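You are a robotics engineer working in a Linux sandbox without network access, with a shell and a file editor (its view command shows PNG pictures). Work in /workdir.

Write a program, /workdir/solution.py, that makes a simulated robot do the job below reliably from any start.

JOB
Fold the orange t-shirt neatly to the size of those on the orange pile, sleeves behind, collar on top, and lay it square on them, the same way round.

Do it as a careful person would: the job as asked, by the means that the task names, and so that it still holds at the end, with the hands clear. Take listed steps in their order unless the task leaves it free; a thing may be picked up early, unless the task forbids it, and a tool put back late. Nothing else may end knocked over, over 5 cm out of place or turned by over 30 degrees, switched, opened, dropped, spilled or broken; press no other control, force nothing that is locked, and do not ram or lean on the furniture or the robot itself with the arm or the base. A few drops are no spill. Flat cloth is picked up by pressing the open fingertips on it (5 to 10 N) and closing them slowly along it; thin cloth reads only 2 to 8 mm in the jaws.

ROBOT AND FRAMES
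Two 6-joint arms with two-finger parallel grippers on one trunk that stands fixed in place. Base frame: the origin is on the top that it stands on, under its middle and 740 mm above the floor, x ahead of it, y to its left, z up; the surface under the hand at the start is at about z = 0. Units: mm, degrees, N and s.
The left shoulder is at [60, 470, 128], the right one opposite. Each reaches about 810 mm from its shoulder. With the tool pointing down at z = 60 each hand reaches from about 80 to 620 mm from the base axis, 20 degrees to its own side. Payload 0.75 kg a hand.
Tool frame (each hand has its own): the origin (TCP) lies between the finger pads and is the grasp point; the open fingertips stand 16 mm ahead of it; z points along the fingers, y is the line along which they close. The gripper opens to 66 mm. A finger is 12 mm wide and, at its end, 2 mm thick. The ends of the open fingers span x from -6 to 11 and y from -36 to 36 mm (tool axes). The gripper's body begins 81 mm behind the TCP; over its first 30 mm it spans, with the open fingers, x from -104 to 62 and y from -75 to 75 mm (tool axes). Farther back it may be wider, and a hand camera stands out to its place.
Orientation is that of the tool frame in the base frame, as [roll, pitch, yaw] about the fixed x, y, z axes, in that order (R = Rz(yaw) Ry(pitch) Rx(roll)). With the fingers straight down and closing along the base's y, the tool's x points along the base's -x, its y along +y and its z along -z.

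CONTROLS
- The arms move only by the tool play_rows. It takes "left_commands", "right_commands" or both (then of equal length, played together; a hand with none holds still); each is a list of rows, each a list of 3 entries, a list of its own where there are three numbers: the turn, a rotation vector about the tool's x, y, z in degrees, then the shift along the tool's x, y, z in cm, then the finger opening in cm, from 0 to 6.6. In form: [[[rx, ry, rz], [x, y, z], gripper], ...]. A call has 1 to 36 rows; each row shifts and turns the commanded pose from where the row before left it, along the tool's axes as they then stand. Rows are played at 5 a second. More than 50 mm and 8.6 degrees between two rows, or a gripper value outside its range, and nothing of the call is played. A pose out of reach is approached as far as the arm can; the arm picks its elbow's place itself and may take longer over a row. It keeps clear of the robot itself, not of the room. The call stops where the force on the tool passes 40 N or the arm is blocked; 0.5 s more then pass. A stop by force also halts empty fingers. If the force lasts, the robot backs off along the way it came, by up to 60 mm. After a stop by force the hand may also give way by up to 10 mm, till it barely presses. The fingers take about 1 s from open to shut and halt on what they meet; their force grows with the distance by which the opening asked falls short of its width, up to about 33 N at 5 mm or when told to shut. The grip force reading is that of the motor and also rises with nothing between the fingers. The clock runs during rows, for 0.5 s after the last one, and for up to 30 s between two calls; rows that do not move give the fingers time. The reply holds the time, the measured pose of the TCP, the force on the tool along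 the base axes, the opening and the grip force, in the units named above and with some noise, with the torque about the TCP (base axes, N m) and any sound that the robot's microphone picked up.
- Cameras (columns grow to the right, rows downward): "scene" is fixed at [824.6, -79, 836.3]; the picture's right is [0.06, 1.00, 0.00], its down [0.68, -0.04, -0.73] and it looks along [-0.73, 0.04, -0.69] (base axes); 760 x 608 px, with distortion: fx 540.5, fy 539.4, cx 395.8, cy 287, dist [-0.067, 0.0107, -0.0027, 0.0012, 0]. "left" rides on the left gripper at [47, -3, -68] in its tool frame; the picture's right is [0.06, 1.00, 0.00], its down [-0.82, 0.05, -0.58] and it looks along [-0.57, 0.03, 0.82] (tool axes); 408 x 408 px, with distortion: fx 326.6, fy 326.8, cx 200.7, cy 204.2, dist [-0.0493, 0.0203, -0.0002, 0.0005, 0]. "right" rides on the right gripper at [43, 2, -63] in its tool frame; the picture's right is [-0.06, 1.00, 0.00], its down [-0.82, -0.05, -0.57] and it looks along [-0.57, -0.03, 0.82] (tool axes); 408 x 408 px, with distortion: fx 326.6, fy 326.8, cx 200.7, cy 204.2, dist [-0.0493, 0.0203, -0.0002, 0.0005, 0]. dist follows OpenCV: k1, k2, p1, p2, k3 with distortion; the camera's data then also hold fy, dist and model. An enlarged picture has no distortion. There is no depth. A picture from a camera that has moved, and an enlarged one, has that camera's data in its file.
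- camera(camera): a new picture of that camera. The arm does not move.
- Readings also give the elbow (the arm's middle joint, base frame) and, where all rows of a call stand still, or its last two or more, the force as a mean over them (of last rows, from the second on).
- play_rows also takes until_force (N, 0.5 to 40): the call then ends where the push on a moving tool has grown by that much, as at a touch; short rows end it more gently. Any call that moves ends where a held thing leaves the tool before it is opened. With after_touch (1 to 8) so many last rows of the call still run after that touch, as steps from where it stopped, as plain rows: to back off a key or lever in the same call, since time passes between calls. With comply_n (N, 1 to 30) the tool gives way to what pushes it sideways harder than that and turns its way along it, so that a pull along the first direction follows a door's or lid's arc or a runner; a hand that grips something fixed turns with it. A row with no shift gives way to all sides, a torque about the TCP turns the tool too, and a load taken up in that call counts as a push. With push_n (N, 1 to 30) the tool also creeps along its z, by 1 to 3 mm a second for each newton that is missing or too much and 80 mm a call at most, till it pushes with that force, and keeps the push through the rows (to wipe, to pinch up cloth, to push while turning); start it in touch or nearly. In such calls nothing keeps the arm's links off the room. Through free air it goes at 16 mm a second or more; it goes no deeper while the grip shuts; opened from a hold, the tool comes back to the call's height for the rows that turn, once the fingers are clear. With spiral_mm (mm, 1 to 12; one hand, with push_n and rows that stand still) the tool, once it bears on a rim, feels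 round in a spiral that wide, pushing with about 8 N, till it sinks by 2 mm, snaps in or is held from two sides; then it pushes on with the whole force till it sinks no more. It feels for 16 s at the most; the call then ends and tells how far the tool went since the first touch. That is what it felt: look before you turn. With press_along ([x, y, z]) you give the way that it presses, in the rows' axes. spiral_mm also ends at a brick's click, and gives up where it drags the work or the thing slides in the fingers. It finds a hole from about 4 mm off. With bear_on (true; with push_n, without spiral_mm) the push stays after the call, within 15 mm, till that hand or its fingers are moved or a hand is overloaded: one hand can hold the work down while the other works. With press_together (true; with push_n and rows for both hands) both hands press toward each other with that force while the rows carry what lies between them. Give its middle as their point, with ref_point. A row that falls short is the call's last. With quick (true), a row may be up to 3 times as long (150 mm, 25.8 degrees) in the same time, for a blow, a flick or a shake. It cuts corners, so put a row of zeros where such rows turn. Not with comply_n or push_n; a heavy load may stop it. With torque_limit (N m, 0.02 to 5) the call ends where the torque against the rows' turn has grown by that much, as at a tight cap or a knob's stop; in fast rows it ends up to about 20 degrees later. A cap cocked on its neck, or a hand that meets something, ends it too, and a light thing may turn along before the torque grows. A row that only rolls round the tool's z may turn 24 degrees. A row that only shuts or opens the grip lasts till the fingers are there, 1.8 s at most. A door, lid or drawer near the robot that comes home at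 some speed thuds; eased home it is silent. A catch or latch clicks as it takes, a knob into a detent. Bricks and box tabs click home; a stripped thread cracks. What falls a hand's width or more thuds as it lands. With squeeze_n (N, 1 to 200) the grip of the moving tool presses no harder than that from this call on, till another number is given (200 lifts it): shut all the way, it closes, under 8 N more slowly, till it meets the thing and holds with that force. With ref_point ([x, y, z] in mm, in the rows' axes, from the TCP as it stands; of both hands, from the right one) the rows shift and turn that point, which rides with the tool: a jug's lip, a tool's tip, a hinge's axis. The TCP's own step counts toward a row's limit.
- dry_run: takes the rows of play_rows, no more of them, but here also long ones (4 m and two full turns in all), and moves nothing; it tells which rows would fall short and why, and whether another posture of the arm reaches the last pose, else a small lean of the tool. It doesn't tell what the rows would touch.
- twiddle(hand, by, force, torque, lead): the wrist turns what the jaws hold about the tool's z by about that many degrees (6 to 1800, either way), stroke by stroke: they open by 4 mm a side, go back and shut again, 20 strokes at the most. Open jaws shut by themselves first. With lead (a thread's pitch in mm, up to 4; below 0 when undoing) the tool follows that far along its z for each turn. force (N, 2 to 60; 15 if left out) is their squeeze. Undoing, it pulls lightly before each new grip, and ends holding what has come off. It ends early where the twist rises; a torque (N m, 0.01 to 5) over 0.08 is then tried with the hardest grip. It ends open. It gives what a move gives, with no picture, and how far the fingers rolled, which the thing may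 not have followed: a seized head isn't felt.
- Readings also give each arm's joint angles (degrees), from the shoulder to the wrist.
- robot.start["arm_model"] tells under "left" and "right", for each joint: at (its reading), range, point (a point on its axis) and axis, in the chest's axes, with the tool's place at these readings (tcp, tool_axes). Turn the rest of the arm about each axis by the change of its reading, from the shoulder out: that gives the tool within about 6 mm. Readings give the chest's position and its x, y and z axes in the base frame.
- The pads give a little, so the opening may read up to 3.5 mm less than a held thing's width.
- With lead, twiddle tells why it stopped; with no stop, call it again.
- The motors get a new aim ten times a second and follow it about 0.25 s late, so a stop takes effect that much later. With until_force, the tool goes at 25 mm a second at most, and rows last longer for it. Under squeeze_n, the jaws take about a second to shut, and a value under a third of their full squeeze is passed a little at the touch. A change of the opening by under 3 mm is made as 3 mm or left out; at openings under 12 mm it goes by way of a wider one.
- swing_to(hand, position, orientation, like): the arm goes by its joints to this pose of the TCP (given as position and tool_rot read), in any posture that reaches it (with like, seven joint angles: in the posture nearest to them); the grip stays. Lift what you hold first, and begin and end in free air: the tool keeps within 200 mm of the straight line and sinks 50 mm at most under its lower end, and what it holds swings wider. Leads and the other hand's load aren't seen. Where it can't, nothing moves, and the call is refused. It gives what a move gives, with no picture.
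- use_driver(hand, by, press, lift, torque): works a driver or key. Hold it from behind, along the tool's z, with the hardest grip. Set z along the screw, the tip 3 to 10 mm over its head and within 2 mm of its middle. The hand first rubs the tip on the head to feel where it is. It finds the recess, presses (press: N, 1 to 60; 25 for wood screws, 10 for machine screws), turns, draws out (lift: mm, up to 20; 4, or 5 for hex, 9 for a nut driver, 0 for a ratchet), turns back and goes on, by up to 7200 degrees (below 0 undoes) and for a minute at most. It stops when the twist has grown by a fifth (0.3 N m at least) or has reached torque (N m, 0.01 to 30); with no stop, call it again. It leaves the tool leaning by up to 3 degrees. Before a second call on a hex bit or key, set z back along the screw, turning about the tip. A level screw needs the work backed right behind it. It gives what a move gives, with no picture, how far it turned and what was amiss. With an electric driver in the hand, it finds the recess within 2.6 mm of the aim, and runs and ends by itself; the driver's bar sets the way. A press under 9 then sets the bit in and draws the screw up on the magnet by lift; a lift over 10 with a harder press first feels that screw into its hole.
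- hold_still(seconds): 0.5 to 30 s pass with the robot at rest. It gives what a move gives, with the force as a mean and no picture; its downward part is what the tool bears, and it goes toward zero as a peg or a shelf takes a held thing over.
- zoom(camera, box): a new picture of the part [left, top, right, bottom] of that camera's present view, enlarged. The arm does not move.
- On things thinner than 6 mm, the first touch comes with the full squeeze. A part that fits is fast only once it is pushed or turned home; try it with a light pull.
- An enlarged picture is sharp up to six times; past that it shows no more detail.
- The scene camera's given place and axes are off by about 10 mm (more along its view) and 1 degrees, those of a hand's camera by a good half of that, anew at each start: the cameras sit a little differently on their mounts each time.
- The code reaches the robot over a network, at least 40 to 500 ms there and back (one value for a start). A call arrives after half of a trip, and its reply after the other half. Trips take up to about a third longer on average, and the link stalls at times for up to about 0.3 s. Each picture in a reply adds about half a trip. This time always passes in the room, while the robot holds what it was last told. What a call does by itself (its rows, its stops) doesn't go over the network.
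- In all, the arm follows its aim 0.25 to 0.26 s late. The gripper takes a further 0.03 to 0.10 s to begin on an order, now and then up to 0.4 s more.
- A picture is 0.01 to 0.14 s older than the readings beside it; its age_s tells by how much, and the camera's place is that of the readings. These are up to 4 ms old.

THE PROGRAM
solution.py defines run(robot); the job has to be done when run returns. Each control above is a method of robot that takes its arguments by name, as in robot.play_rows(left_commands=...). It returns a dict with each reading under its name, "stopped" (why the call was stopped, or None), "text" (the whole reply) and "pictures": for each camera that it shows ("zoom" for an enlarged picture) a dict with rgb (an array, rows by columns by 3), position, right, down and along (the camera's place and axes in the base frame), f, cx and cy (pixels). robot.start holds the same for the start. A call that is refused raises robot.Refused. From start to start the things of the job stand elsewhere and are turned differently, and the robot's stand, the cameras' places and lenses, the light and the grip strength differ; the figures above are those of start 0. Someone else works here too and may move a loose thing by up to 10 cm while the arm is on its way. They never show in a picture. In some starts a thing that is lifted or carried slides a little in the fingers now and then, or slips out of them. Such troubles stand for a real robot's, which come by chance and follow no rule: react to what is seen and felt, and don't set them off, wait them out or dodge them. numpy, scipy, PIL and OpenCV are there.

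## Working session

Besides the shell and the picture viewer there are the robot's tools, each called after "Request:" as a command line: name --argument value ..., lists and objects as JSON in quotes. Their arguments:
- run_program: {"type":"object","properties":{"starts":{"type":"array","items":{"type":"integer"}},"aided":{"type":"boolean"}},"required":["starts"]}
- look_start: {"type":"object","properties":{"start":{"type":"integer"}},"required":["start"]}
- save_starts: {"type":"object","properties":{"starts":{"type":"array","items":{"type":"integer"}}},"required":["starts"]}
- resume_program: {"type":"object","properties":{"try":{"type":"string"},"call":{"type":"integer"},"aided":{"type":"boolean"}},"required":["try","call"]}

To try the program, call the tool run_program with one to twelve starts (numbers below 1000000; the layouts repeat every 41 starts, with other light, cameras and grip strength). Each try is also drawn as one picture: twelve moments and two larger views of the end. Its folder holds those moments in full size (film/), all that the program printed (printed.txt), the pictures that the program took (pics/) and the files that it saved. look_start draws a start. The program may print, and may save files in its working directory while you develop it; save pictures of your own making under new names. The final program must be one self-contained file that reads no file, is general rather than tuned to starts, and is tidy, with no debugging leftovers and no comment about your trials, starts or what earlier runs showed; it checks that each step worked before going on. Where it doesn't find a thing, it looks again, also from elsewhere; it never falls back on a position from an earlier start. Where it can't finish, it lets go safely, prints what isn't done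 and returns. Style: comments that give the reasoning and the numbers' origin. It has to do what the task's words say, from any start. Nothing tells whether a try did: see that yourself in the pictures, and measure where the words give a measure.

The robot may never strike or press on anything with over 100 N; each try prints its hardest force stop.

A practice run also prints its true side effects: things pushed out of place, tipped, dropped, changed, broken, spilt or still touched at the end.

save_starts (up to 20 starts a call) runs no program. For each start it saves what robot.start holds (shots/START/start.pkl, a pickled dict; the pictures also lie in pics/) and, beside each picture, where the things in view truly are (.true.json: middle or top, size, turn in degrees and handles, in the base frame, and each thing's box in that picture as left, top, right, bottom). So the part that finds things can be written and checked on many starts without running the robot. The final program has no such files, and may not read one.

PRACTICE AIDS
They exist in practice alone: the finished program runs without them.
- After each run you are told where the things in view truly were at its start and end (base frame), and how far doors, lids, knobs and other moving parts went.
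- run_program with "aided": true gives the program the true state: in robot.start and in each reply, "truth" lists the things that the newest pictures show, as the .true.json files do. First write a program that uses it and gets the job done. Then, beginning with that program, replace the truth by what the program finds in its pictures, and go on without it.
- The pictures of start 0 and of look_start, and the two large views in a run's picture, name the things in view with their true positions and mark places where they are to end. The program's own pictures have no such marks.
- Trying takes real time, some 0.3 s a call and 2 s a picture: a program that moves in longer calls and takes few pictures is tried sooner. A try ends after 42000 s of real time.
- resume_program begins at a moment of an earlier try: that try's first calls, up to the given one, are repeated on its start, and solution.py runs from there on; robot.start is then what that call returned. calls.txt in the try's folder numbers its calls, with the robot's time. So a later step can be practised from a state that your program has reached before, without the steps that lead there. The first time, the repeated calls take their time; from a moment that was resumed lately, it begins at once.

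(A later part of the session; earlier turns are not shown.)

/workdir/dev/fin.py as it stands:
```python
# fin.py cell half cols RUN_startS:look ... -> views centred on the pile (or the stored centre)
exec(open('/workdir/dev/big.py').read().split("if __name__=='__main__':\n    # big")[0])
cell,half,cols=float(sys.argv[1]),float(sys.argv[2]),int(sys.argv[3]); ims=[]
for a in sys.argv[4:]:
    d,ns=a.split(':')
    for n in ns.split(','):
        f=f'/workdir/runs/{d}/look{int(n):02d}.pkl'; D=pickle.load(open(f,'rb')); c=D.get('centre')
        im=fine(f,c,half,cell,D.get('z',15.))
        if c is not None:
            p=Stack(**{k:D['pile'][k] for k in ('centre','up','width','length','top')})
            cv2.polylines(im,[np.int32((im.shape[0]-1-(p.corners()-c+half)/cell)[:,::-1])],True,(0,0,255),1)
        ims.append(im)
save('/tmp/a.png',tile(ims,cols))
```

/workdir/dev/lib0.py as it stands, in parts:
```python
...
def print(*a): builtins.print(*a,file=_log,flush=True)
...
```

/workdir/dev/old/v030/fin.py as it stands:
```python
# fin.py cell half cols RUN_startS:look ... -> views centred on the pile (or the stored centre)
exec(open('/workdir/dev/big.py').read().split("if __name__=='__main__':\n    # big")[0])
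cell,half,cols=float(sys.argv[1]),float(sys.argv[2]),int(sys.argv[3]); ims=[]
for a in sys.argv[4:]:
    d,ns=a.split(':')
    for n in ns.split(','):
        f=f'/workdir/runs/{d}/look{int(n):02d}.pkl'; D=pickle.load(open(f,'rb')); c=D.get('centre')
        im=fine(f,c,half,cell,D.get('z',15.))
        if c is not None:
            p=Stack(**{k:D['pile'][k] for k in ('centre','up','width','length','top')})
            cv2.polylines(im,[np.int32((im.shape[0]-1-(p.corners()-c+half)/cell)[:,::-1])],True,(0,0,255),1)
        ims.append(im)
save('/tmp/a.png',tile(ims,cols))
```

View /tmp/a.png

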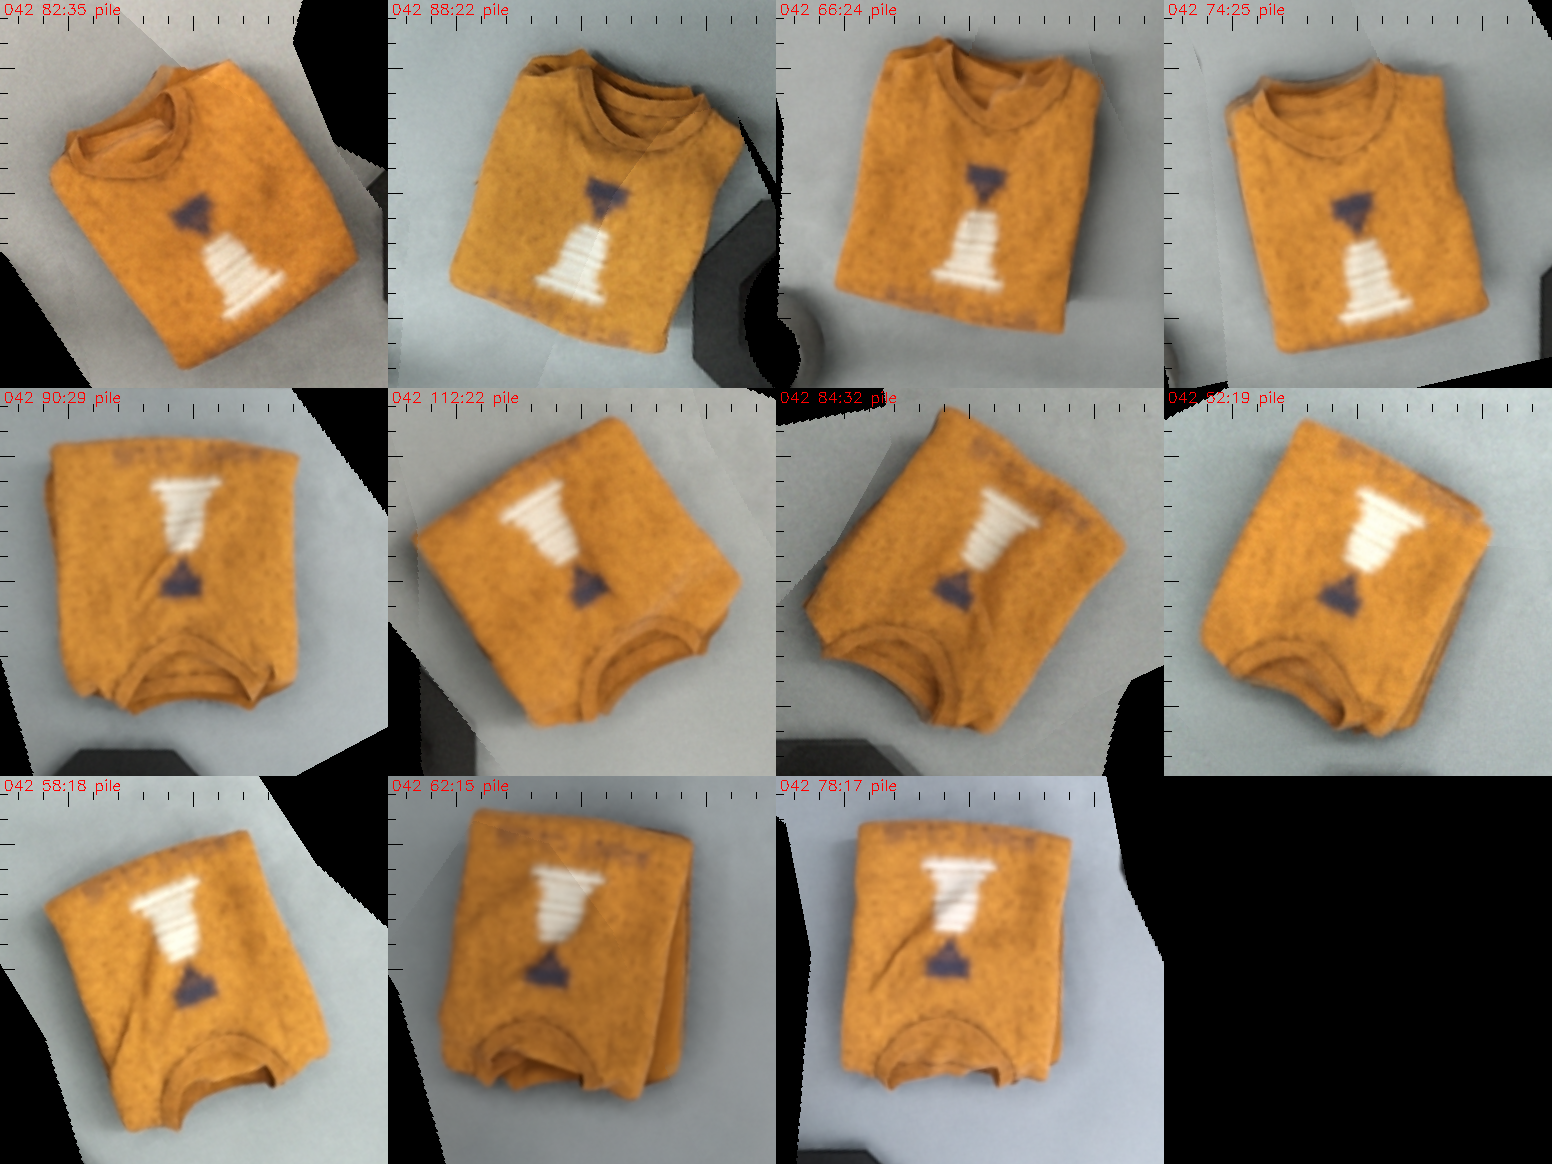

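View /workdir/runs/042_start88/film.png

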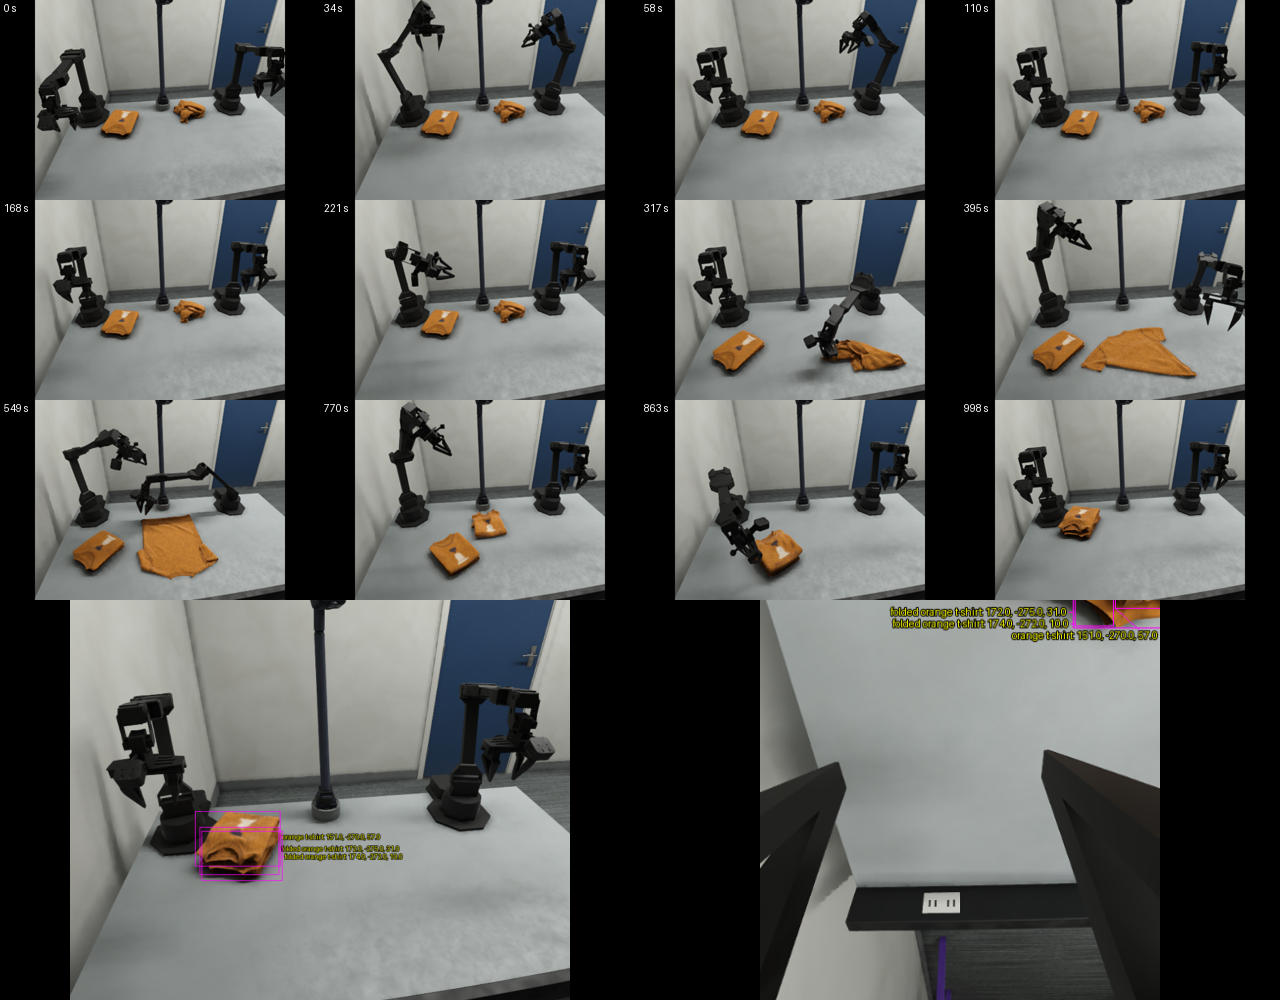

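```bash
cd /workdir/dev; cat tr2.py; python tr2.py 039 | cut -c1-250; python tr2.py 038 | cut -c1-250; cat > endt.py <<'E'
import re,sys,numpy as np
txt=open(sys.argv[1]).read()
for blk in re.split(r'\n(?=start \d+:)',txt):
    s=re.match(r'start (\d+)',blk); L=[l for l in blk.split('\n') if l.startswith('truly')]
    if not s or len(L)<2 or 'own corners' not in L[1]: continue
    num=lambda t:np.array([float(x) for x in re.findall(r'-?\d+\.?\d*',t)])
    a,b=[[num(p.split('middle',1)[1]) for p in l.split('mm):')[1].split(';')] for l in L]
    sh,top=b[0],b[1]; ang=np.radians(top[3]+90); A=np.array([[np.cos(ang),np.sin(ang)],[-np.sin(ang),np.cos(ang)]])
    loc=lambda p:(A@(p[:2]-top[:2])).round().astype(int)
    print(s[1],'mid',loc(sh[:3]),'neck',loc(sh[15:18]),'own',[loc(sh[3+3*i:6+3*i]).tolist() for i in range(4)],'| pile moved',[int(np.hypot(*(p[:2]-q[:2]))) for p,q in zip(a[1:][::-1],b[1:][::-1])],[int(q[3]-p[3]) for p,q in zip(a[1:][::-1],b[1:][::-1])])
E
cat > /tmp/r042.txt <<'E'
start 82:
truly, at the start (base frame, mm): orange t-shirt middle [172.0, 59.0, 28.0]; folded orange t-shirt middle [106.0, -209.0, 31.0], turned -59.0 degrees; folded orange t-shirt middle [108.0, -220.0, 10.0], turned -62.0 degrees
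truly, at the end (base frame, mm): orange t-shirt middle [87.0, -214.0, 58.0], its own corners (two of the hem, then the upper outer ends) [[155.0, -148.0, 53.0], [173.0, -241.0, 51.0], [140.0, -229.0, 65.0], [60.0, -156.0, 53.0]], the middle of its top edge [167.0, -156.0, 46.0], 25% lying open; folded orange t-shirt middle [105.0, -206.0, 31.0], turned -55.0 degrees; folded orange t-shirt middle [109.0, -208.0, 10.0], turned -55.0 degrees
start 88:
truly, at the start (base frame, mm): orange t-shirt middle [91.0, 171.0, 28.0]; folded orange t-shirt middle [161.0, -274.0, 31.0], turned -107.0 degrees; folded orange t-shirt middle [157.0, -281.0, 10.0], turned -110.0 degrees
truly, at the end (base frame, mm): orange t-shirt middle [151.0, -270.0, 57.0], its own corners (two of the hem, then the upper outer ends) [[242.0, -224.0, 46.0], [195.0, -316.0, 43.0], [155.0, -341.0, 55.0], [188.0, -182.0, 35.0]], the middle of its top edge [248.0, -313.0, 43.0], 27% lying open; folded orange t-shirt middle [172.0, -275.0, 31.0], turned -109.0 degrees; folded orange t-shirt middle [174.0, -272.0, 10.0], turned -113.0 degrees
start 66:
truly, at the start (base frame, mm): orange t-shirt middle [144.0, 236.0, 28.0]; folded orange t-shirt middle [146.0, -199.0, 31.0], turned -92.0 degrees; folded orange t-shirt middle [144.0, -210.0, 10.0], turned -95.0 degrees
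truly, at the end (base frame, mm): orange t-shirt middle [145.0, -190.0, 56.0], its own corners (two of the hem, then the upper outer ends) [[230.0, -170.0, 50.0], [183.0, -276.0, 49.0], [162.0, -232.0, 52.0], [185.0, -130.0, 57.0]], the middle of its top edge [246.0, -222.0, 43.0], 27% lying open; folded orange t-shirt middle [163.0, -186.0, 31.0], turned -102.0 degrees; folded orange t-shirt middle [166.0, -190.0, 10.0], turned -105.0 degrees
start 74:
truly, at the start (base frame, mm): orange t-shirt middle [105.0, 179.0, 28.0]; folded orange t-shirt middle [180.0, -186.0, 31.0], turned -78.0 degrees; folded orange t-shirt middle [182.0, -188.0, 10.0], turned -81.0 degrees
truly, at the end (base frame, mm): orange t-shirt middle [159.0, -195.0, 56.0], its own corners (two of the hem, then the upper outer ends) [[238.0, -128.0, 51.0], [240.0, -185.0, 53.0], [198.0, -172.0, 48.0], [150.0, -137.0, 59.0]], the middle of its top edge [260.0, -166.0, 43.0], 25% lying open; folded orange t-shirt middle [174.0, -195.0, 31.0], turned -80.0 degrees; folded orange t-shirt middle [181.0, -186.0, 10.0], turned -81.0 degrees
start 90:
truly, at the start (base frame, mm): orange t-shirt middle [238.0, -16.0, 28.0]; folded orange t-shirt middle [309.0, 410.0, 31.0], turned 102.0 degrees; folded orange t-shirt middle [307.0, 412.0, 10.0], turned 99.0 degrees
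truly, at the end (base frame, mm): orange t-shirt middle [328.0, 419.0, 55.0], its own corners (two of the hem, then the upper outer ends) [[250.0, 353.0, 44.0], [264.0, 457.0, 50.0], [288.0, 469.0, 55.0], [299.0, 340.0, 63.0]], the middle of its top edge [222.0, 411.0, 43.0], 28% lying open; folded orange t-shirt middle [311.0, 416.0, 31.0], turned 92.0 degrees; folded orange t-shirt middle [309.0, 413.0, 10.0], turned 91.0 degrees
start 112:
truly, at the start (base frame, mm): orange t-shirt middle [214.0, -77.0, 28.0]; folded orange t-shirt middle [246.0, 280.0, 31.0], turned 118.0 degrees; folded orange t-shirt middle [244.0, 291.0, 10.0], turned 116.0 degrees
truly, at the end (base frame, mm): orange t-shirt middle [255.0, 278.0, 56.0], its own corners (two of the hem, then the upper outer ends) [[319.0, 242.0, 52.0], [193.0, 349.0, 64.0], [187.0, 300.0, 67.0], [233.0, 217.0, 56.0]], the middle of its top edge [166.0, 229.0, 43.0], 28% lying open; folded orange t-shirt middle [240.0, 268.0, 31.0], turned 122.0 degrees; folded orange t-shirt middle [238.0, 269.0, 10.0], turned 121.0 degrees
start 84:
truly, at the start (base frame, mm): orange t-shirt middle [366.0, -32.0, 28.0]; folded orange t-shirt middle [310.0, 346.0, 31.0], turned 61.0 degrees; folded orange t-shirt middle [317.0, 348.0, 10.0], turned 59.0 degrees
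truly, at the end (base frame, mm): orange t-shirt middle [322.0, 351.0, 56.0], its own corners (two of the hem, then the upper outer ends) [[228.0, 348.0, 51.0], [327.0, 466.0, 47.0], [319.0, 399.0, 54.0], [261.0, 299.0, 42.0]], the middle of its top edge [231.0, 416.0, 43.0], 28% lying open; folded orange t-shirt middle [306.0, 359.0, 31.0], turned 53.0 degrees; folded orange t-shirt middle [306.0, 356.0, 10.0], turned 54.0 degrees
start 52:
truly, at the start (base frame, mm): orange t-shirt middle [423.0, -30.0, 28.0]; folded orange t-shirt middle [316.0, 475.0, 31.0], turned 63.0 degrees; folded orange t-shirt middle [323.0, 476.0, 10.0], turned 61.0 degrees
truly, at the end (base frame, mm): orange t-shirt middle [335.0, 492.0, 56.0], its own corners (two of the hem, then the upper outer ends) [[244.0, 515.0, 48.0], [290.0, 536.0, 50.0], [346.0, 527.0, 57.0], [308.0, 459.0, 61.0]], the middle of its top edge [240.0, 539.0, 43.0], 26% lying open; folded orange t-shirt middle [327.0, 493.0, 31.0], turned 65.0 degrees; folded orange t-shirt middle [326.0, 488.0, 10.0], turned 65.0 degrees
start 58:
truly, at the start (base frame, mm): orange t-shirt middle [365.0, -132.0, 28.0]; folded orange t-shirt middle [305.0, 309.0, 31.0], turned 116.0 degrees; folded orange t-shirt middle [303.0, 320.0, 10.0], turned 113.0 degrees
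truly, at the end (base frame, mm): orange t-shirt middle [314.0, 314.0, 56.0], its own corners (two of the hem, then the upper outer ends) [[240.0, 262.0, 55.0], [248.0, 304.0, 51.0], [300.0, 316.0, 47.0], [333.0, 239.0, 52.0]], the middle of its top edge [228.0, 292.0, 43.0], 25% lying open; folded orange t-shirt middle [303.0, 314.0, 31.0], turned 108.0 degrees; folded orange t-shirt middle [300.0, 311.0, 10.0], turned 108.0 degrees
start 62:
truly, at the start (base frame, mm): orange t-shirt middle [334.0, 33.0, 28.0]; folded orange t-shirt middle [375.0, 452.0, 10.0], turned 84.0 degrees
truly, at the end (base frame, mm): orange t-shirt middle [400.0, 450.0, 56.0], its own corners (two of the hem, then the upper outer ends) [[319.0, 427.0, 49.0], [352.0, 515.0, 63.0], [354.0, 495.0, 63.0], [372.0, 393.0, 59.0]], the middle of its top edge [319.0, 467.0, 44.0], 26% lying open; folded orange t-shirt middle [388.0, 440.0, 31.0], turned 86.0 degrees; folded orange t-shirt middle [387.0, 443.0, 10.0], turned 85.0 degrees
start 78:
truly, at the start (base frame, mm): orange t-shirt middle [392.0, -113.0, 28.0]; folded orange t-shirt middle [332.0, 338.0, 31.0], turned 87.0 degrees; folded orange t-shirt middle [333.0, 350.0, 10.0], turned 85.0 degrees
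truly, at the end (base frame, mm): orange t-shirt middle [349.0, 347.0, 56.0], its own corners (two of the hem, then the upper outer ends) [[260.0, 319.0, 51.0], [288.0, 370.0, 52.0], [328.0, 379.0, 56.0], [324.0, 279.0, 55.0]], the middle of its top edge [242.0, 353.0, 43.0], 25% lying open; folded orange t-shirt middle [340.0, 344.0, 31.0], turned 87.0 degrees; folded orange t-shirt middle [339.0, 345.0, 10.0], turned 86.0 degrees
E
cp /tmp/r042.txt r042.txt; python endt.py r042.txt
```

```text
import pickle,sys,glob,numpy as np
np.set_printoptions(precision=0,suppress=True,linewidth=220)
run=sys.argv[1]
for d in sorted(glob.glob(f'/workdir/runs/{run}_start*')):
    fs=sorted(glob.glob(d+'/look*.pkl')); prev=None
    for f in fs:
        D=pickle.load(open(f,'rb'))
        T=D['truth'] or []
        sh=[t for t in T if 'neck' in t]
        if not sh: continue
        t=sh[0]
        if D.get('tag')=='cross' or f==fs[-1]:
            c=np.array(t['centre']); 
            up=np.array(t['neck'][:2])-c[:2]; up/=np.linalg.norm(up); A=np.array([up,[-up[1],up[0]]])
            K=(np.array(t['corners'])[:,:2]-c[:2])@A.T
            print(d.split('_')[-1],f[-6:-4],D['tag'],'c',c,'top',t['top_z'],'ext',np.ptp(K,axis=0),'neck',(A@(np.array(t['neck'][:2])-c[:2]))[0].round(),K.round().astype(int).tolist(), 'hem x before',prev and [k[0] for k in prev['own_corners'][:2]],'after',[k[0] for k in t['own_corners'][:2]], 'neck', prev and prev['neck'][0], t['neck'][0])
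        prev=t
print([p for p in T if 'folded' in p['name']])
start41 16 cross c [209. -12.  14.] top 45.0 ext [212. 199.] neck 116.0 [[-93, 92], [-93, -96], [119, -86], [93, 102]] hem x before [125.0, 142.0] after [134.0, 146.0] neck 533.0 93.0
start41 25 cross c [205. -14.  15.] top 45.0 ext [230. 208.] neck 124.0 [[-94, 88], [-78, -101], [137, -56], [103, 107]] hem x before [134.0, 136.0] after [131.0, 140.0] neck 538.0 81.0
start41 38 cross c [201. -16.  14.] top 43.0 ext [203. 213.] neck 103.0 [[-78, 107], [-103, -75], [80, -106], [100, 96]] hem x before [147.0, 146.0] after [134.0, 139.0] neck 532.0 102.0
start41 51 across c [232. -33.   8.] top 33.0 ext [237. 378.] neck 152.0 [[-133, 144], [-133, -160], [76, -198], [104, 180]] hem x before [439.0, 470.0] after [100.0, 399.0] neck 228.0 203.0
start42 26 cross c [204. -10.  15.] top 46.0 ext [199. 190.] neck 109.0 [[98, -87], [106, 91], [-92, 100], [-89, -90]] hem x before [139.0, 139.0] after [133.0, 139.0] neck 536.0 95.0
start42 35 pile c [350. 402.  57.] top 80.0 ext [190. 192.] neck 109.0 [[101, -84], [103, 96], [-85, 103], [-87, -89]] hem x before [271.0, 280.0] after [278.0, 280.0] neck 238.0 241.0
start43 19 cross c [206.  -8.  16.] top 43.0 ext [216. 206.] neck 110.0 [[85, -101], [107, 84], [-76, 105], [-109, -70]] hem x before [131.0, 144.0] after [114.0, 128.0] neck 539.0 104.0
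start43 37 pile c [206.  -8.  16.] top 43.0 ext [216. 206.] neck 110.0 [[85, -101], [107, 84], [-76, 105], [-109, -70]] hem x before [114.0, 128.0] after [114.0, 128.0] neck 104.0 104.0
start44 09 cross c [210.   9.  14.] top 34.0 ext [207. 195.] neck 112.0 [[106, -91], [107, 82], [-97, 97], [-100, -99]] hem x before [139.0, 133.0] after [138.0, 139.0] neck 544.0 98.0
start44 22 pile c [320. 345.  57.] top 81.0 ext [201. 192.] neck 78.0 [[104, 87], [-97, 93], [-92, -98], [99, -96]] hem x before [268.0, 330.0] after [240.0, 291.0] neck 282.0 251.0
start45 16 cross c [210.  -5.  16.] top 42.0 ext [193. 192.] neck 102.0 [[95, -88], [93, 94], [-99, 87], [-88, -98]] hem x before [138.0, 140.0] after [126.0, 129.0] neck 536.0 108.0
start45 21 pile c [421. 349.  55.] top 78.0 ext [196. 198.] neck 103.0 [[84, 101], [-95, 86], [-86, -98], [102, -84]] hem x before [298.0, 354.0] after [327.0, 361.0] neck 300.0 319.0
start46 13 cross c [206.  -4.  15.] top 38.0 ext [208. 203.] neck 108.0 [[106, -83], [86, 101], [-102, 91], [-88, -101]] hem x before [114.0, 118.0] after [139.0, 132.0] neck 509.0 98.0
start46 18 pile c [237. 250.  55.] top 75.0 ext [208. 213.] neck 107.0 [[107, -87], [87, 109], [-101, 91], [-83, -105]] hem x before [296.0, 320.0] after [163.0, 161.0] neck 280.0 130.0
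start47 16 cross c [206. -29.  14.] top 46.0 ext [210. 207.] neck 119.0 [[-81, 103], [-100, -88], [97, -104], [111, 76]] hem x before [138.0, 137.0] after [123.0, 123.0] neck 548.0 90.0
start47 25 cross c [199. -12.  14.] top 41.0 ext [211. 190.] neck 114.0 [[-96, 95], [-102, -90], [109, -95], [106, 93]] hem x before [134.0, 128.0] after [126.0, 123.0] neck 535.0 87.0
start47 33 cross c [208. -10.  15.] top 41.0 ext [214. 197.] neck 118.0 [[-96, 90], [-89, -107], [119, -92], [99, 90]] hem x before [139.0, 142.0] after [134.0, 133.0] neck 542.0 90.0
start47 43 cross c [206.  -3.  16.] top 54.0 ext [207. 193.] neck 121.0 [[-72, 94], [-100, -95], [102, -100], [107, 75]] hem x before [134.0, 146.0] after [118.0, 128.0] neck 544.0 90.0
start47 56 pile c [288.  74.   7.] top 30.0 ext [449. 393.] neck 161.0 [[0, -216], [162, -55], [162, 176], [-287, -31]] hem x before [214.0, 405.0] after [211.0, 405.0] neck 351.0 351.0
start48 21 cross c [192. -24.  14.] top 35.0 ext [216. 189.] neck 108.0 [[-99, 94], [-95, -93], [117, -72], [92, 96]] hem x before [148.0, 133.0] after [127.0, 115.0] neck 533.0 84.0
start48 29 pile c [ 183. -198.   55.] top 83.0 ext [199. 195.] neck 107.0 [[106, -87], [96, 96], [-93, 95], [-90, -98]] hem x before [250.0, 254.0] after [246.0, 260.0] neck 289.0 290.0
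start49 16 cross c [209.  18.  15.] top 59.0 ext [202. 205.] neck 113.0 [[112, -91], [96, 94], [-77, 100], [-90, -105]] hem x before [56.0, 61.0] after [110.0, 121.0] neck 469.0 97.0
start49 22 pile c [342. 414.  57.] top 87.0 ext [200. 195.] neck 98.0 [[112, -92], [107, 80], [-77, 93], [-88, -102]] hem x before [245.0, 259.0] after [269.0, 253.0] neck 238.0 245.0
start55 46 cross c [278.  -4.   8.] top 38.0 ext [404. 191.] neck 190.0 [[-224, 93], [-213, -92], [181, -89], [174, 99]] hem x before [54.0, 36.0] after [70.0, 54.0] neck 460.0 468.0
start55 47 cross c [211.  -9.  16.] top 51.0 ext [211. 195.] neck 97.0 [[109, -92], [88, 78], [-101, 95], [-94, -99]] hem x before [70.0, 54.0] after [148.0, 133.0] neck 468.0 114.0
start55 53 pile c [240. 204.  57.] top 83.0 ext [202. 195.] neck 96.0 [[97, 83], [-99, 91], [-83, -104], [103, -91]] hem x before [264.0, 297.0] after [168.0, 184.0] neck 254.0 147.0
start63 32 cross c [212.  -3.  18.] top 62.0 ext [181. 229.] neck 30.0 [[-53, 99], [-79, -129], [74, -103], [102, 71]] hem x before [91.0, 90.0] after [172.0, 162.0] neck 461.0 241.0
start63 48 hem c [311.   0.   3.] top 32.0 ext [369. 341.] neck 160.0 [[-230, 139], [-211, -162], [139, -150], [132, 179]] hem x before [367.0, 122.0] after [93.0, 96.0] neck 247.0 471.0
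start71 18 cross c [217. -21.  18.] top 47.0 ext [201. 196.] neck 106.0 [[104, -100], [111, 90], [-90, 93], [-83, -103]] hem x before [65.0, 109.0] after [182.0, 243.0] neck 378.0 111.0
start71 34 cross c [198.  -6.  16.] top 46.0 ext [176. 232.] neck 106.0 [[71, 121], [-82, 96], [-95, -93], [82, -111]] hem x before [22.0, 42.0] after [120.0, 113.0] neck 401.0 92.0
start71 48 ends c [206.   0.  11.] top 34.0 ext [465. 296.] neck 195.0 [[221, 26], [-244, 142], [-151, -154], [139, -145]] hem x before [413.0, 374.0] after [366.0, 163.0] neck 281.0 157.0
[]
start14 38 hang c [ 215. -154.   15.] top 47.0 ext [435. 208.] neck 152.0 [[-244, 77], [-250, 53], [155, -131], [186, -40]] hem x before [82.0, -27.0] after [82.0, -16.0] neck 330.0 330.0
start23 14 cross c [209.  10.  15.] top 39.0 ext [202. 187.] neck 103.0 [[103, -86], [101, 83], [-99, 93], [-90, -94]] hem x before [127.0, 112.0] after [136.0, 124.0] neck 523.0 106.0
start23 22 pile c [256. 201.  56.] top 83.0 ext [199. 183.] neck 93.0 [[105, 82], [-94, 94], [-91, -89], [101, -88]] hem x before [126.0, 181.0] after [180.0, 226.0] neck 123.0 175.0
start26 20 cross c [208. -14.  14.] top 45.0 ext [213. 208.] neck 117.0 [[-86, 99], [-97, -93], [94, -108], [116, 83]] hem x before [130.0, 136.0] after [127.0, 134.0] neck 534.0 92.0
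start26 30 cross c [201.   5.  16.] top 38.0 ext [213. 198.] neck 103.0 [[-92, 98], [-105, -90], [89, -100], [108, 84]] hem x before [131.0, 143.0] after [117.0, 127.0] neck 540.0 98.0
start26 40 pile c [215. -67.  55.] top 76.0 ext [218. 200.] neck 109.0 [[89, -102], [112, 86], [-91, 99], [-105, -86]] hem x before [296.0, 333.0] after [277.0, 305.0] neck 328.0 308.0
start28 09 cross c [196.  -9.  15.] top 40.0 ext [218. 178.] neck 110.0 [[117, -80], [103, 86], [-101, 88], [-96, -90]] hem x before [125.0, 134.0] after [118.0, 128.0] neck 538.0 86.0
start28 20 pile c [302. 350.  56.] top 78.0 ext [209. 178.] neck 108.0 [[112, -88], [105, 89], [-96, 90], [-97, -86]] hem x before [256.0, 237.0] after [251.0, 214.0] neck 217.0 207.0
start29 09 cross c [198.  -7.  15.] top 38.0 ext [224. 202.] neck 111.0 [[117, -76], [89, 96], [-107, 86], [-83, -106]] hem x before [132.0, 150.0] after [126.0, 140.0] neck 536.0 88.0
start29 17 pile c [436. 471.  57.] top 78.0 ext [227. 217.] neck 79.0 [[119, -66], [84, 103], [-107, 79], [-72, -114]] hem x before [354.0, 382.0] after [351.0, 383.0] neck 358.0 358.0
start31 25 cross c [205. -19.  19.] top 48.0 ext [202. 176.] neck 105.0 [[110, -61], [91, 93], [-80, 96], [-93, -80]] hem x before [131.0, 143.0] after [166.0, 170.0] neck 489.0 100.0
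start31 34 pile c [345. 458.  57.] top 85.0 ext [218. 187.] neck 114.0 [[131, -45], [87, 101], [-83, 86], [-88, -86]] hem x before [347.0, 298.0] after [327.0, 278.0] neck 266.0 246.0
start32 40 pile c [351.   1.   8.] top 44.0 ext [424. 176.] neck 192.0 [[-222, 87], [-232, -79], [183, -89], [192, 87]] hem x before [134.0, 139.0] after [134.0, 139.0] neck 542.0 542.0
start33 16 cross c [209.  -6.  14.] top 41.0 ext [199. 231.] neck 118.0 [[-78, 125], [-83, -106], [116, -92], [93, 92]] hem x before [129.0, 139.0] after [132.0, 119.0] neck 538.0 93.0
start33 25 cross c [230. -45.  18.] top 63.0 ext [222. 252.] neck 87.0 [[-111, 42], [-44, -151], [111, -88], [33, 101]] hem x before [145.0, 141.0] after [126.0, 142.0] neck 545.0 171.0
start33 34 cross c [364.  16.   8.] top 36.0 ext [410. 215.] neck 189.0 [[190, -78], [162, 110], [-221, 56], [-217, -105]] hem x before [147.0, 142.0] after [157.0, 150.0] neck 550.0 553.0
start33 35 cross c [206.   6.  14.] top 37.0 ext [219. 200.] neck 94.0 [[-109, 84], [-86, -109], [110, -89], [95, 90]] hem x before [157.0, 150.0] after [143.0, 125.0] neck 553.0 112.0
start33 45 pile c [ 163. -206.   54.] top 80.0 ext [212. 204.] neck 97.0 [[109, -101], [99, 94], [-103, 81], [-87, -110]] hem x before [264.0, 286.0] after [219.0, 245.0] neck 300.0 258.0
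start34 16 cross c [201.  15.  17.] top 44.0 ext [198. 192.] neck 98.0 [[-98, 82], [-86, -98], [100, -86], [87, 94]] hem x before [131.0, 143.0] after [120.0, 122.0] neck 535.0 104.0
start34 25 pile c [ 159. -251.   56.] top 80.0 ext [201. 220.] neck 100.0 [[76, 112], [-97, 72], [-79, -108], [104, -75]] hem x before [299.0, 222.0] after [258.0, 199.0] neck 275.0 247.0
start36 13 cross c [202.  -5.  15.] top 46.0 ext [190. 211.] neck 108.0 [[102, -91], [89, 91], [-62, 113], [-88, -98]] hem x before [125.0, 134.0] after [122.0, 146.0] neck 524.0 96.0
start36 20 cross c [201.   6.  16.] top 41.0 ext [211. 202.] neck 102.0 [[102, -87], [86, 100], [-110, 71], [-80, -102]] hem x before [149.0, 135.0] after [129.0, 109.0] neck 541.0 99.0
start36 29 pile c [442. 397.  58.] top 80.0 ext [218. 200.] neck 101.0 [[112, -87], [97, 93], [-106, 66], [-73, -107]] hem x before [361.0, 385.0] after [369.0, 367.0] neck 347.0 341.0
start38 24 cross c [203.  -1.  15.] top 41.0 ext [209. 195.] neck 109.0 [[-88, 99], [-101, -83], [99, -97], [108, 78]] hem x before [137.0, 144.0] after [126.0, 132.0] neck 539.0 94.0
start38 38 pile c [ 160. -274.   57.] top 78.0 ext [208. 198.] neck 101.0 [[108, 82], [-85, 96], [-100, -84], [98, -102]] hem x before [296.0, 214.0] after [273.0, 199.0] neck 267.0 250.0
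start39 21 cross c [206.  -5.  15.] top 44.0 ext [202. 187.] neck 108.0 [[-97, 86], [-85, -101], [105, -96], [100, 85]] hem x before [122.0, 136.0] after [119.0, 122.0] neck 531.0 98.0
start39 32 pile c [ 190. -181.   56.] top 80.0 ext [199. 200.] neck 116.0 [[111, -108], [107, 87], [-80, 91], [-88, -90]] hem x before [274.0, 389.0] after [189.0, 285.0] neck 353.0 301.0
[{'name': 'folded orange t-shirt', 'centre': [212.0, -176.0, 31.0], 'size': [189.0, 229.0, 21.0], 'yaw': -74.0, 'tilt': 0, 'foot_top_z': [21.0, 42.0]}]
82 mid [-19   4] neck [79  5] own [[74, 19], [36, -68], [15, -39], [-8, 67]] | pile moved [12, 3] [7, 4]
88 mid [-21  -2] neck [ 84 -11] own [[50, 71], [35, -31], [5, -68], [-15, 93]] | pile moved [19, 11] [-3, -2]
66 mid [-17  -8] neck [ 89 -18] own [[62, 30], [38, -84], [9, -45], [10, 59]] | pile moved [29, 21] [-10, -10]
74 mid [-15   3] neck [90 14] own [[75, 55], [67, -2], [28, 18], [-14, 61]] | pile moved [2, 10] [0, -2]
90 mid [-17  -2] neck [89  2] own [[63, 61], [46, -43], [21, -54], [15, 76]] | pile moved [2, 6] [-8, -10]
112 mid [-18  -1] neck [83 -6] own [[-53, 64], [-3, -94], [28, -55], [33, 40]] | pile moved [22, 13] [5, 4]
84 mid [-18  -3] neck [94  0] own [[56, 56], [48, -98], [14, -40], [0, 75]] | pile moved [13, 13] [-5, -8]
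52 mid [-8 -2] neck [98 -5] own [[85, 15], [52, -23], [-3, -39], [3, 39]] | pile moved [12, 21] [4, 2]
58 mid [-10   3] neck [78 -2] own [[76, 30], [55, -7], [2, -3], [-5, 81]] | pile moved [9, 5] [-5, -8]
62 mid [-11 -11] neck [ 71 -22] own [[68, 18], [41, -72], [38, -52], [13, 48]] | pile moved [15] [1]
78 mid [-9 -3] neck [98 -4] own [[79, 29], [53, -23], [14, -34], [13, 66]] | pile moved [7, 10] [1, 0]
```

```bash
cd /workdir/dev; cat p.py; python fin.py 0.8 155 4 042_start88:15,12,18,22 042_start52:12,9,15,19 042_start78:13,12,16,17
```

```text
# ---------------------------------------------------------------------------
# The pile
# ---------------------------------------------------------------------------

SMALLEST_GARMENT = 12000.0  # mm^2 of table that even a tight heap covers


def pieces(mask, neck=0):
    """The mask's garments, largest first, holes filled and parted where thinner than twice neck."""
    mask = ndimage.binary_fill_holes(mask)
    cores, count = ndimage.label(grown(mask, -neck) if neck else mask)
    nearest = ndimage.distance_transform_edt(cores == 0, return_distances=False, return_indices=True)
    owner = cores[tuple(nearest)] * mask
    found = []
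    for number in np.nonzero(np.bincount(owner.ravel())[1:] * CELL**2 > SMALLEST_GARMENT)[0] + 1:
        found.append(largest(owner == number))
    return sorted(found, key=area, reverse=True)


def middle_of(mask):
    return GRID[mask].mean(0).astype(float)


def largest(mask):
    parts, _ = ndimage.label(mask)
    return parts == 1 + np.argmax(np.bincount(parts.ravel(), minlength=2)[1:])


def closed(mask):
    """The mask without the notch that the print cuts into it where it runs over a fold."""
    return ndimage.binary_fill_holes(grown(grown(mask, 40), -40))


def print_marks(table, mask):
    """The light and the dark part of the print on a garment."""
    inner = grown(mask, -6) & table.known & ~table.orange
    red, blue = table.colour[..., 0], table.colour[..., 2]
    cloth_red = np.median(red[mask & table.orange])
    return [largest(grown(grown(inner & part, -2), 2)) for part in (blue > 0.7 * cloth_red, red < 0.7 * cloth_red)]


def print_place(table, mask):
    """The print's middle and its direction, from the light part to the dark one, or None."""
    light, dark = print_marks(table, mask)
    if area(light) < 400 or area(dark) < 100:
        return None
    return (middle_of(light) + middle_of(dark)) / 2, unit(middle_of(dark) - middle_of(light))


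class Stack:
    """A folded shirt or a pile of them: a box with its collar toward up."""

    def __init__(self, centre, up, width, length, top):
        self.centre, self.up, self.width, self.length, self.top = centre, up, width, length, top

    @classmethod
    def around(cls, mask, up, top):
        """The box round a mask, squared to its long sides, which run roughly along up."""
        points = outline(mask)
        for _ in range(2):
            along, across = ((points - middle_of(mask)) @ np.array([up, left_of(up)]).T).T
            middle = np.abs(along) < 0.33 * np.ptp(along)
            slopes = [np.polyfit(along[middle & side], across[middle & side], 1)[0] for side in (across > 0, across < 0)]
            up = unit(up + np.mean(slopes) * left_of(up))
        axes = np.array([up, left_of(up)])
        local = points @ axes.T
        low, high = np.percentile(local, [1, 99], axis=0)
        sides = local[np.abs(local[:, 0] - (low + high)[0] / 2) < 0.38 * (high - low)[0], 1]
        low[1], high[1] = (np.median(sides[beyond]) for beyond in (sides < sides.mean(), sides > sides.mean()))
        return cls((low + high) / 2 @ axes, up, (high - low)[1], (high - low)[0], top)

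    def point(self, local):
        return self.centre + local @ np.array([self.up, left_of(self.up)])

    def local(self, points):
        return (points - self.centre) @ np.array([self.up, left_of(self.up)]).T

    def corners(self, margin=0.0):
        reach = np.array([self.up * (self.length / 2 + margin), left_of(self.up) * (self.width / 2 + margin)])
        return self.centre + np.array([[1, 1], [1, -1], [-1, -1], [-1, 1]]) @ reach

    def rim(self):
        """Points all round it, in its own axes."""
        steps = np.array([step for step in product(np.linspace(-1, 1, 5), repeat=2) if 1 in np.abs(step)])
        return steps * (self.length / 2, self.width / 2)

    def gaps(self, poses, box):
        """How far it would be from another box, at each of many poses: the widest gap along a side's normal."""
        cos, sin = np.abs(toward(poses[..., 2] - box.pose[2]))
        offsets = poses[..., :2] - box.centre
        gaps = []
        for angle, one, another in ((poses[..., 2], self, box), (box.pose[2], box, self)):
            along, across = (np.abs((offsets * directions_of(angle + quarter)).sum(-1)) for quarter in (0, 90))
            gaps += [along - (one.length + cos * another.length + sin * another.width) / 2,
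                     across - (one.width + sin * another.length + cos * another.width) / 2]
        return np.max(gaps, 0)

    def box(self, margin):
        return np.vstack([lifted(self.corners(margin), z) for z in (0.0, self.top)])

    @property
    def pose(self):
        return np.r_[self.centre, heading(self.up)]

    def at(self, pose):
        return Stack(pose[:2], toward(pose[2]), self.width, self.length, self.top)


def hull_of(points):
    return polygon_mask(cv2.convexHull(np.float32(points))[:, 0])


def box_round(mask, top=75.0):
    """The smallest box round a garment, as high as a heap; None if there is no mask."""
    if mask is None:
        return None
    centre, (length, width), angle = cv2.minAreaRect(outline(mask).astype(np.float32))
    return Stack(np.array(centre), toward(angle), width, length, top)


def squareness(mask):
    return area(mask) / np.prod(cv2.minAreaRect(outline(mask).astype(np.float32))[1])


def printed_stack(table, mask):
    """The folded shirt that mask shows, or None. The print's dark part lies nearer to the collar."""
    found = print_place(table, mask)
    return Stack.around(mask, found[1], table.z) if found and squareness(mask) > 0.8 else None


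def sticking_out(stack, mask):
    return (np.abs(stack.local(outline(mask))) - (stack.length / 2, stack.width / 2)).max()


def find_pile(table):
    """The pile and the other garments on a map."""
    garments = sorted(pieces(table.orange, neck=35), key=squareness, reverse=True)
    for number, mask in enumerate(garments):
        if pile := printed_stack(table, mask):
            return pile, garments[:number] + garments[number + 1:]
    return None, garmentsTraceback (most recent call last):
  File "/workdir/dev/fin.py", line 8, in <module>
    im=fine(f,c,half,cell,D.get('z',15.))
TypeError: fine() takes from 1 to 4 positional arguments but 5 were given
```

View /tmp/a.png

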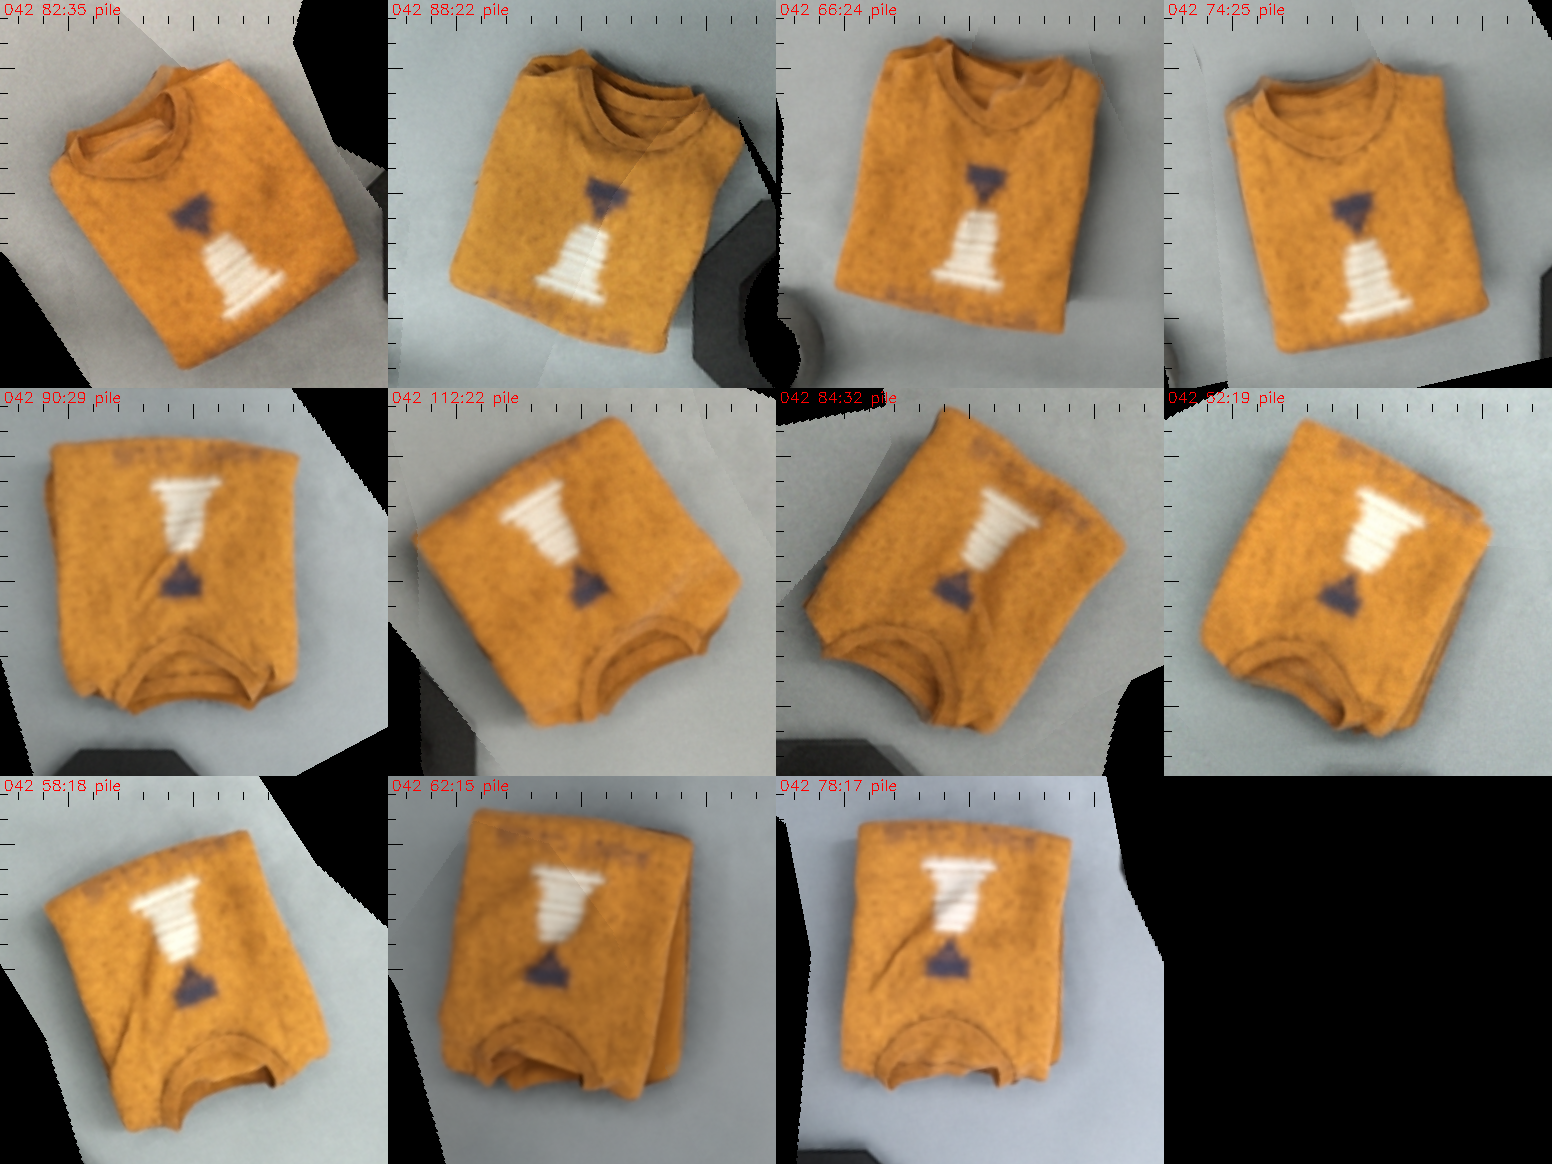

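```bash
cd /workdir/dev; cat big.py | head -40; python big.py 0.8 155 4 042_start88:15,12,18,22 042_start52:12,9,15,19 042_start78:13,12,16,17
```

```text
exec(open('/workdir/dev/looks.py').read().split("if __name__")[0])
def fine(f,centre=None,half=270,cell=0.7):
    D=pickle.load(open(f,'rb')); vs=[mkview(d) for d in D['views']]; z=D.get('z',CLOTH_Z)
    if D.get('tag')=='pile':
        centre=D['centre']; z=min(z,70.)
        for t in D['truth'] or []:
            if 'folded' in t['name']: centre=np.array(t['centre'][:2])
    if D.get('tag') in ('cross','pat'): z=26.
    if centre is None:
        _,p,T=load_look(f); o=outline(pieces(T.orange&~polygon_mask(p.corners(14)))[0]); centre=(o.min(0)+o.max(0))/2
    P=lifted(plane_grid((-half,half),(-half,half),cell)+centre,z); acc=0; W=1e-9
    for v in vs:
        r=distance(P,v.position); w=((v.sample(v.unhidden().astype(np.float32),P)>0.99)*((v.position[2]-z)/r)**8*(400/r)**2)**3
        acc=acc+w[...,None]*v.sample(v.rgb,P); W=W+w
    im=show(acc/W[...,None])
    q=lambda p:tuple(int(a) for a in (im.shape[0]-1-(np.array(p[:2])-centre+half)/cell)[::-1])
    for t in D['truth'] or []:
        if 'own_corners' in t:
            for k,c in enumerate(t['own_corners']): cv2.circle(im,q(c),3,(255,0,0) if k<2 else (0,0,255),-1)
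            cv2.circle(im,q(t['neck']),3,(0,160,0),-1)
        if 'folded' in t['name']:
            cv2.polylines(im,[np.int32([q(c) for c in Stack(np.array(t['centre'][:2]),toward(t['yaw']+90.),189,229,0).corners()])],True,(0,255,255) if t['centre'][2]>20 else (0,120,120),1)
    if D.get('tag')!='pile':
        for g in D.get('marks',[]): cv2.drawMarker(im,q(g),(0,0,0),cv2.MARKER_CROSS,8)
    for k in range(-7,8): cv2.line(im,q(centre+(20*k,half)),q(centre+(20*k,half-6-6*(k%5==0))),(0,0,0)); cv2.line(im,q(centre+(half,20*k))+np.array([0,16]),q(centre+(half-6-6*(k%5==0),20*k))+np.array([0,16]),(0,0,0))
    cv2.putText(im,f.split('runs/')[1][:-4].replace('_start',' ').replace('/look',':')+' '+str(D.get('tag')),(3,14),0,.5,(255,0,0),1)
    return im
if __name__=='__main__':
    # big.py cell half cols RUN_startS:look ...
    cell,half,cols=float(sys.argv[1]),float(sys.argv[2]),int(sys.argv[3]); ims=[]
    for a in sys.argv[4:]:
        d,ns=a.split(':')
        for n in ns.split(','): ims.append(fine(f'/workdir/runs/{d}/look{int(n):02d}.pkl',None,half,cell))
    save('/tmp/a.png',tile(ims,cols))
```

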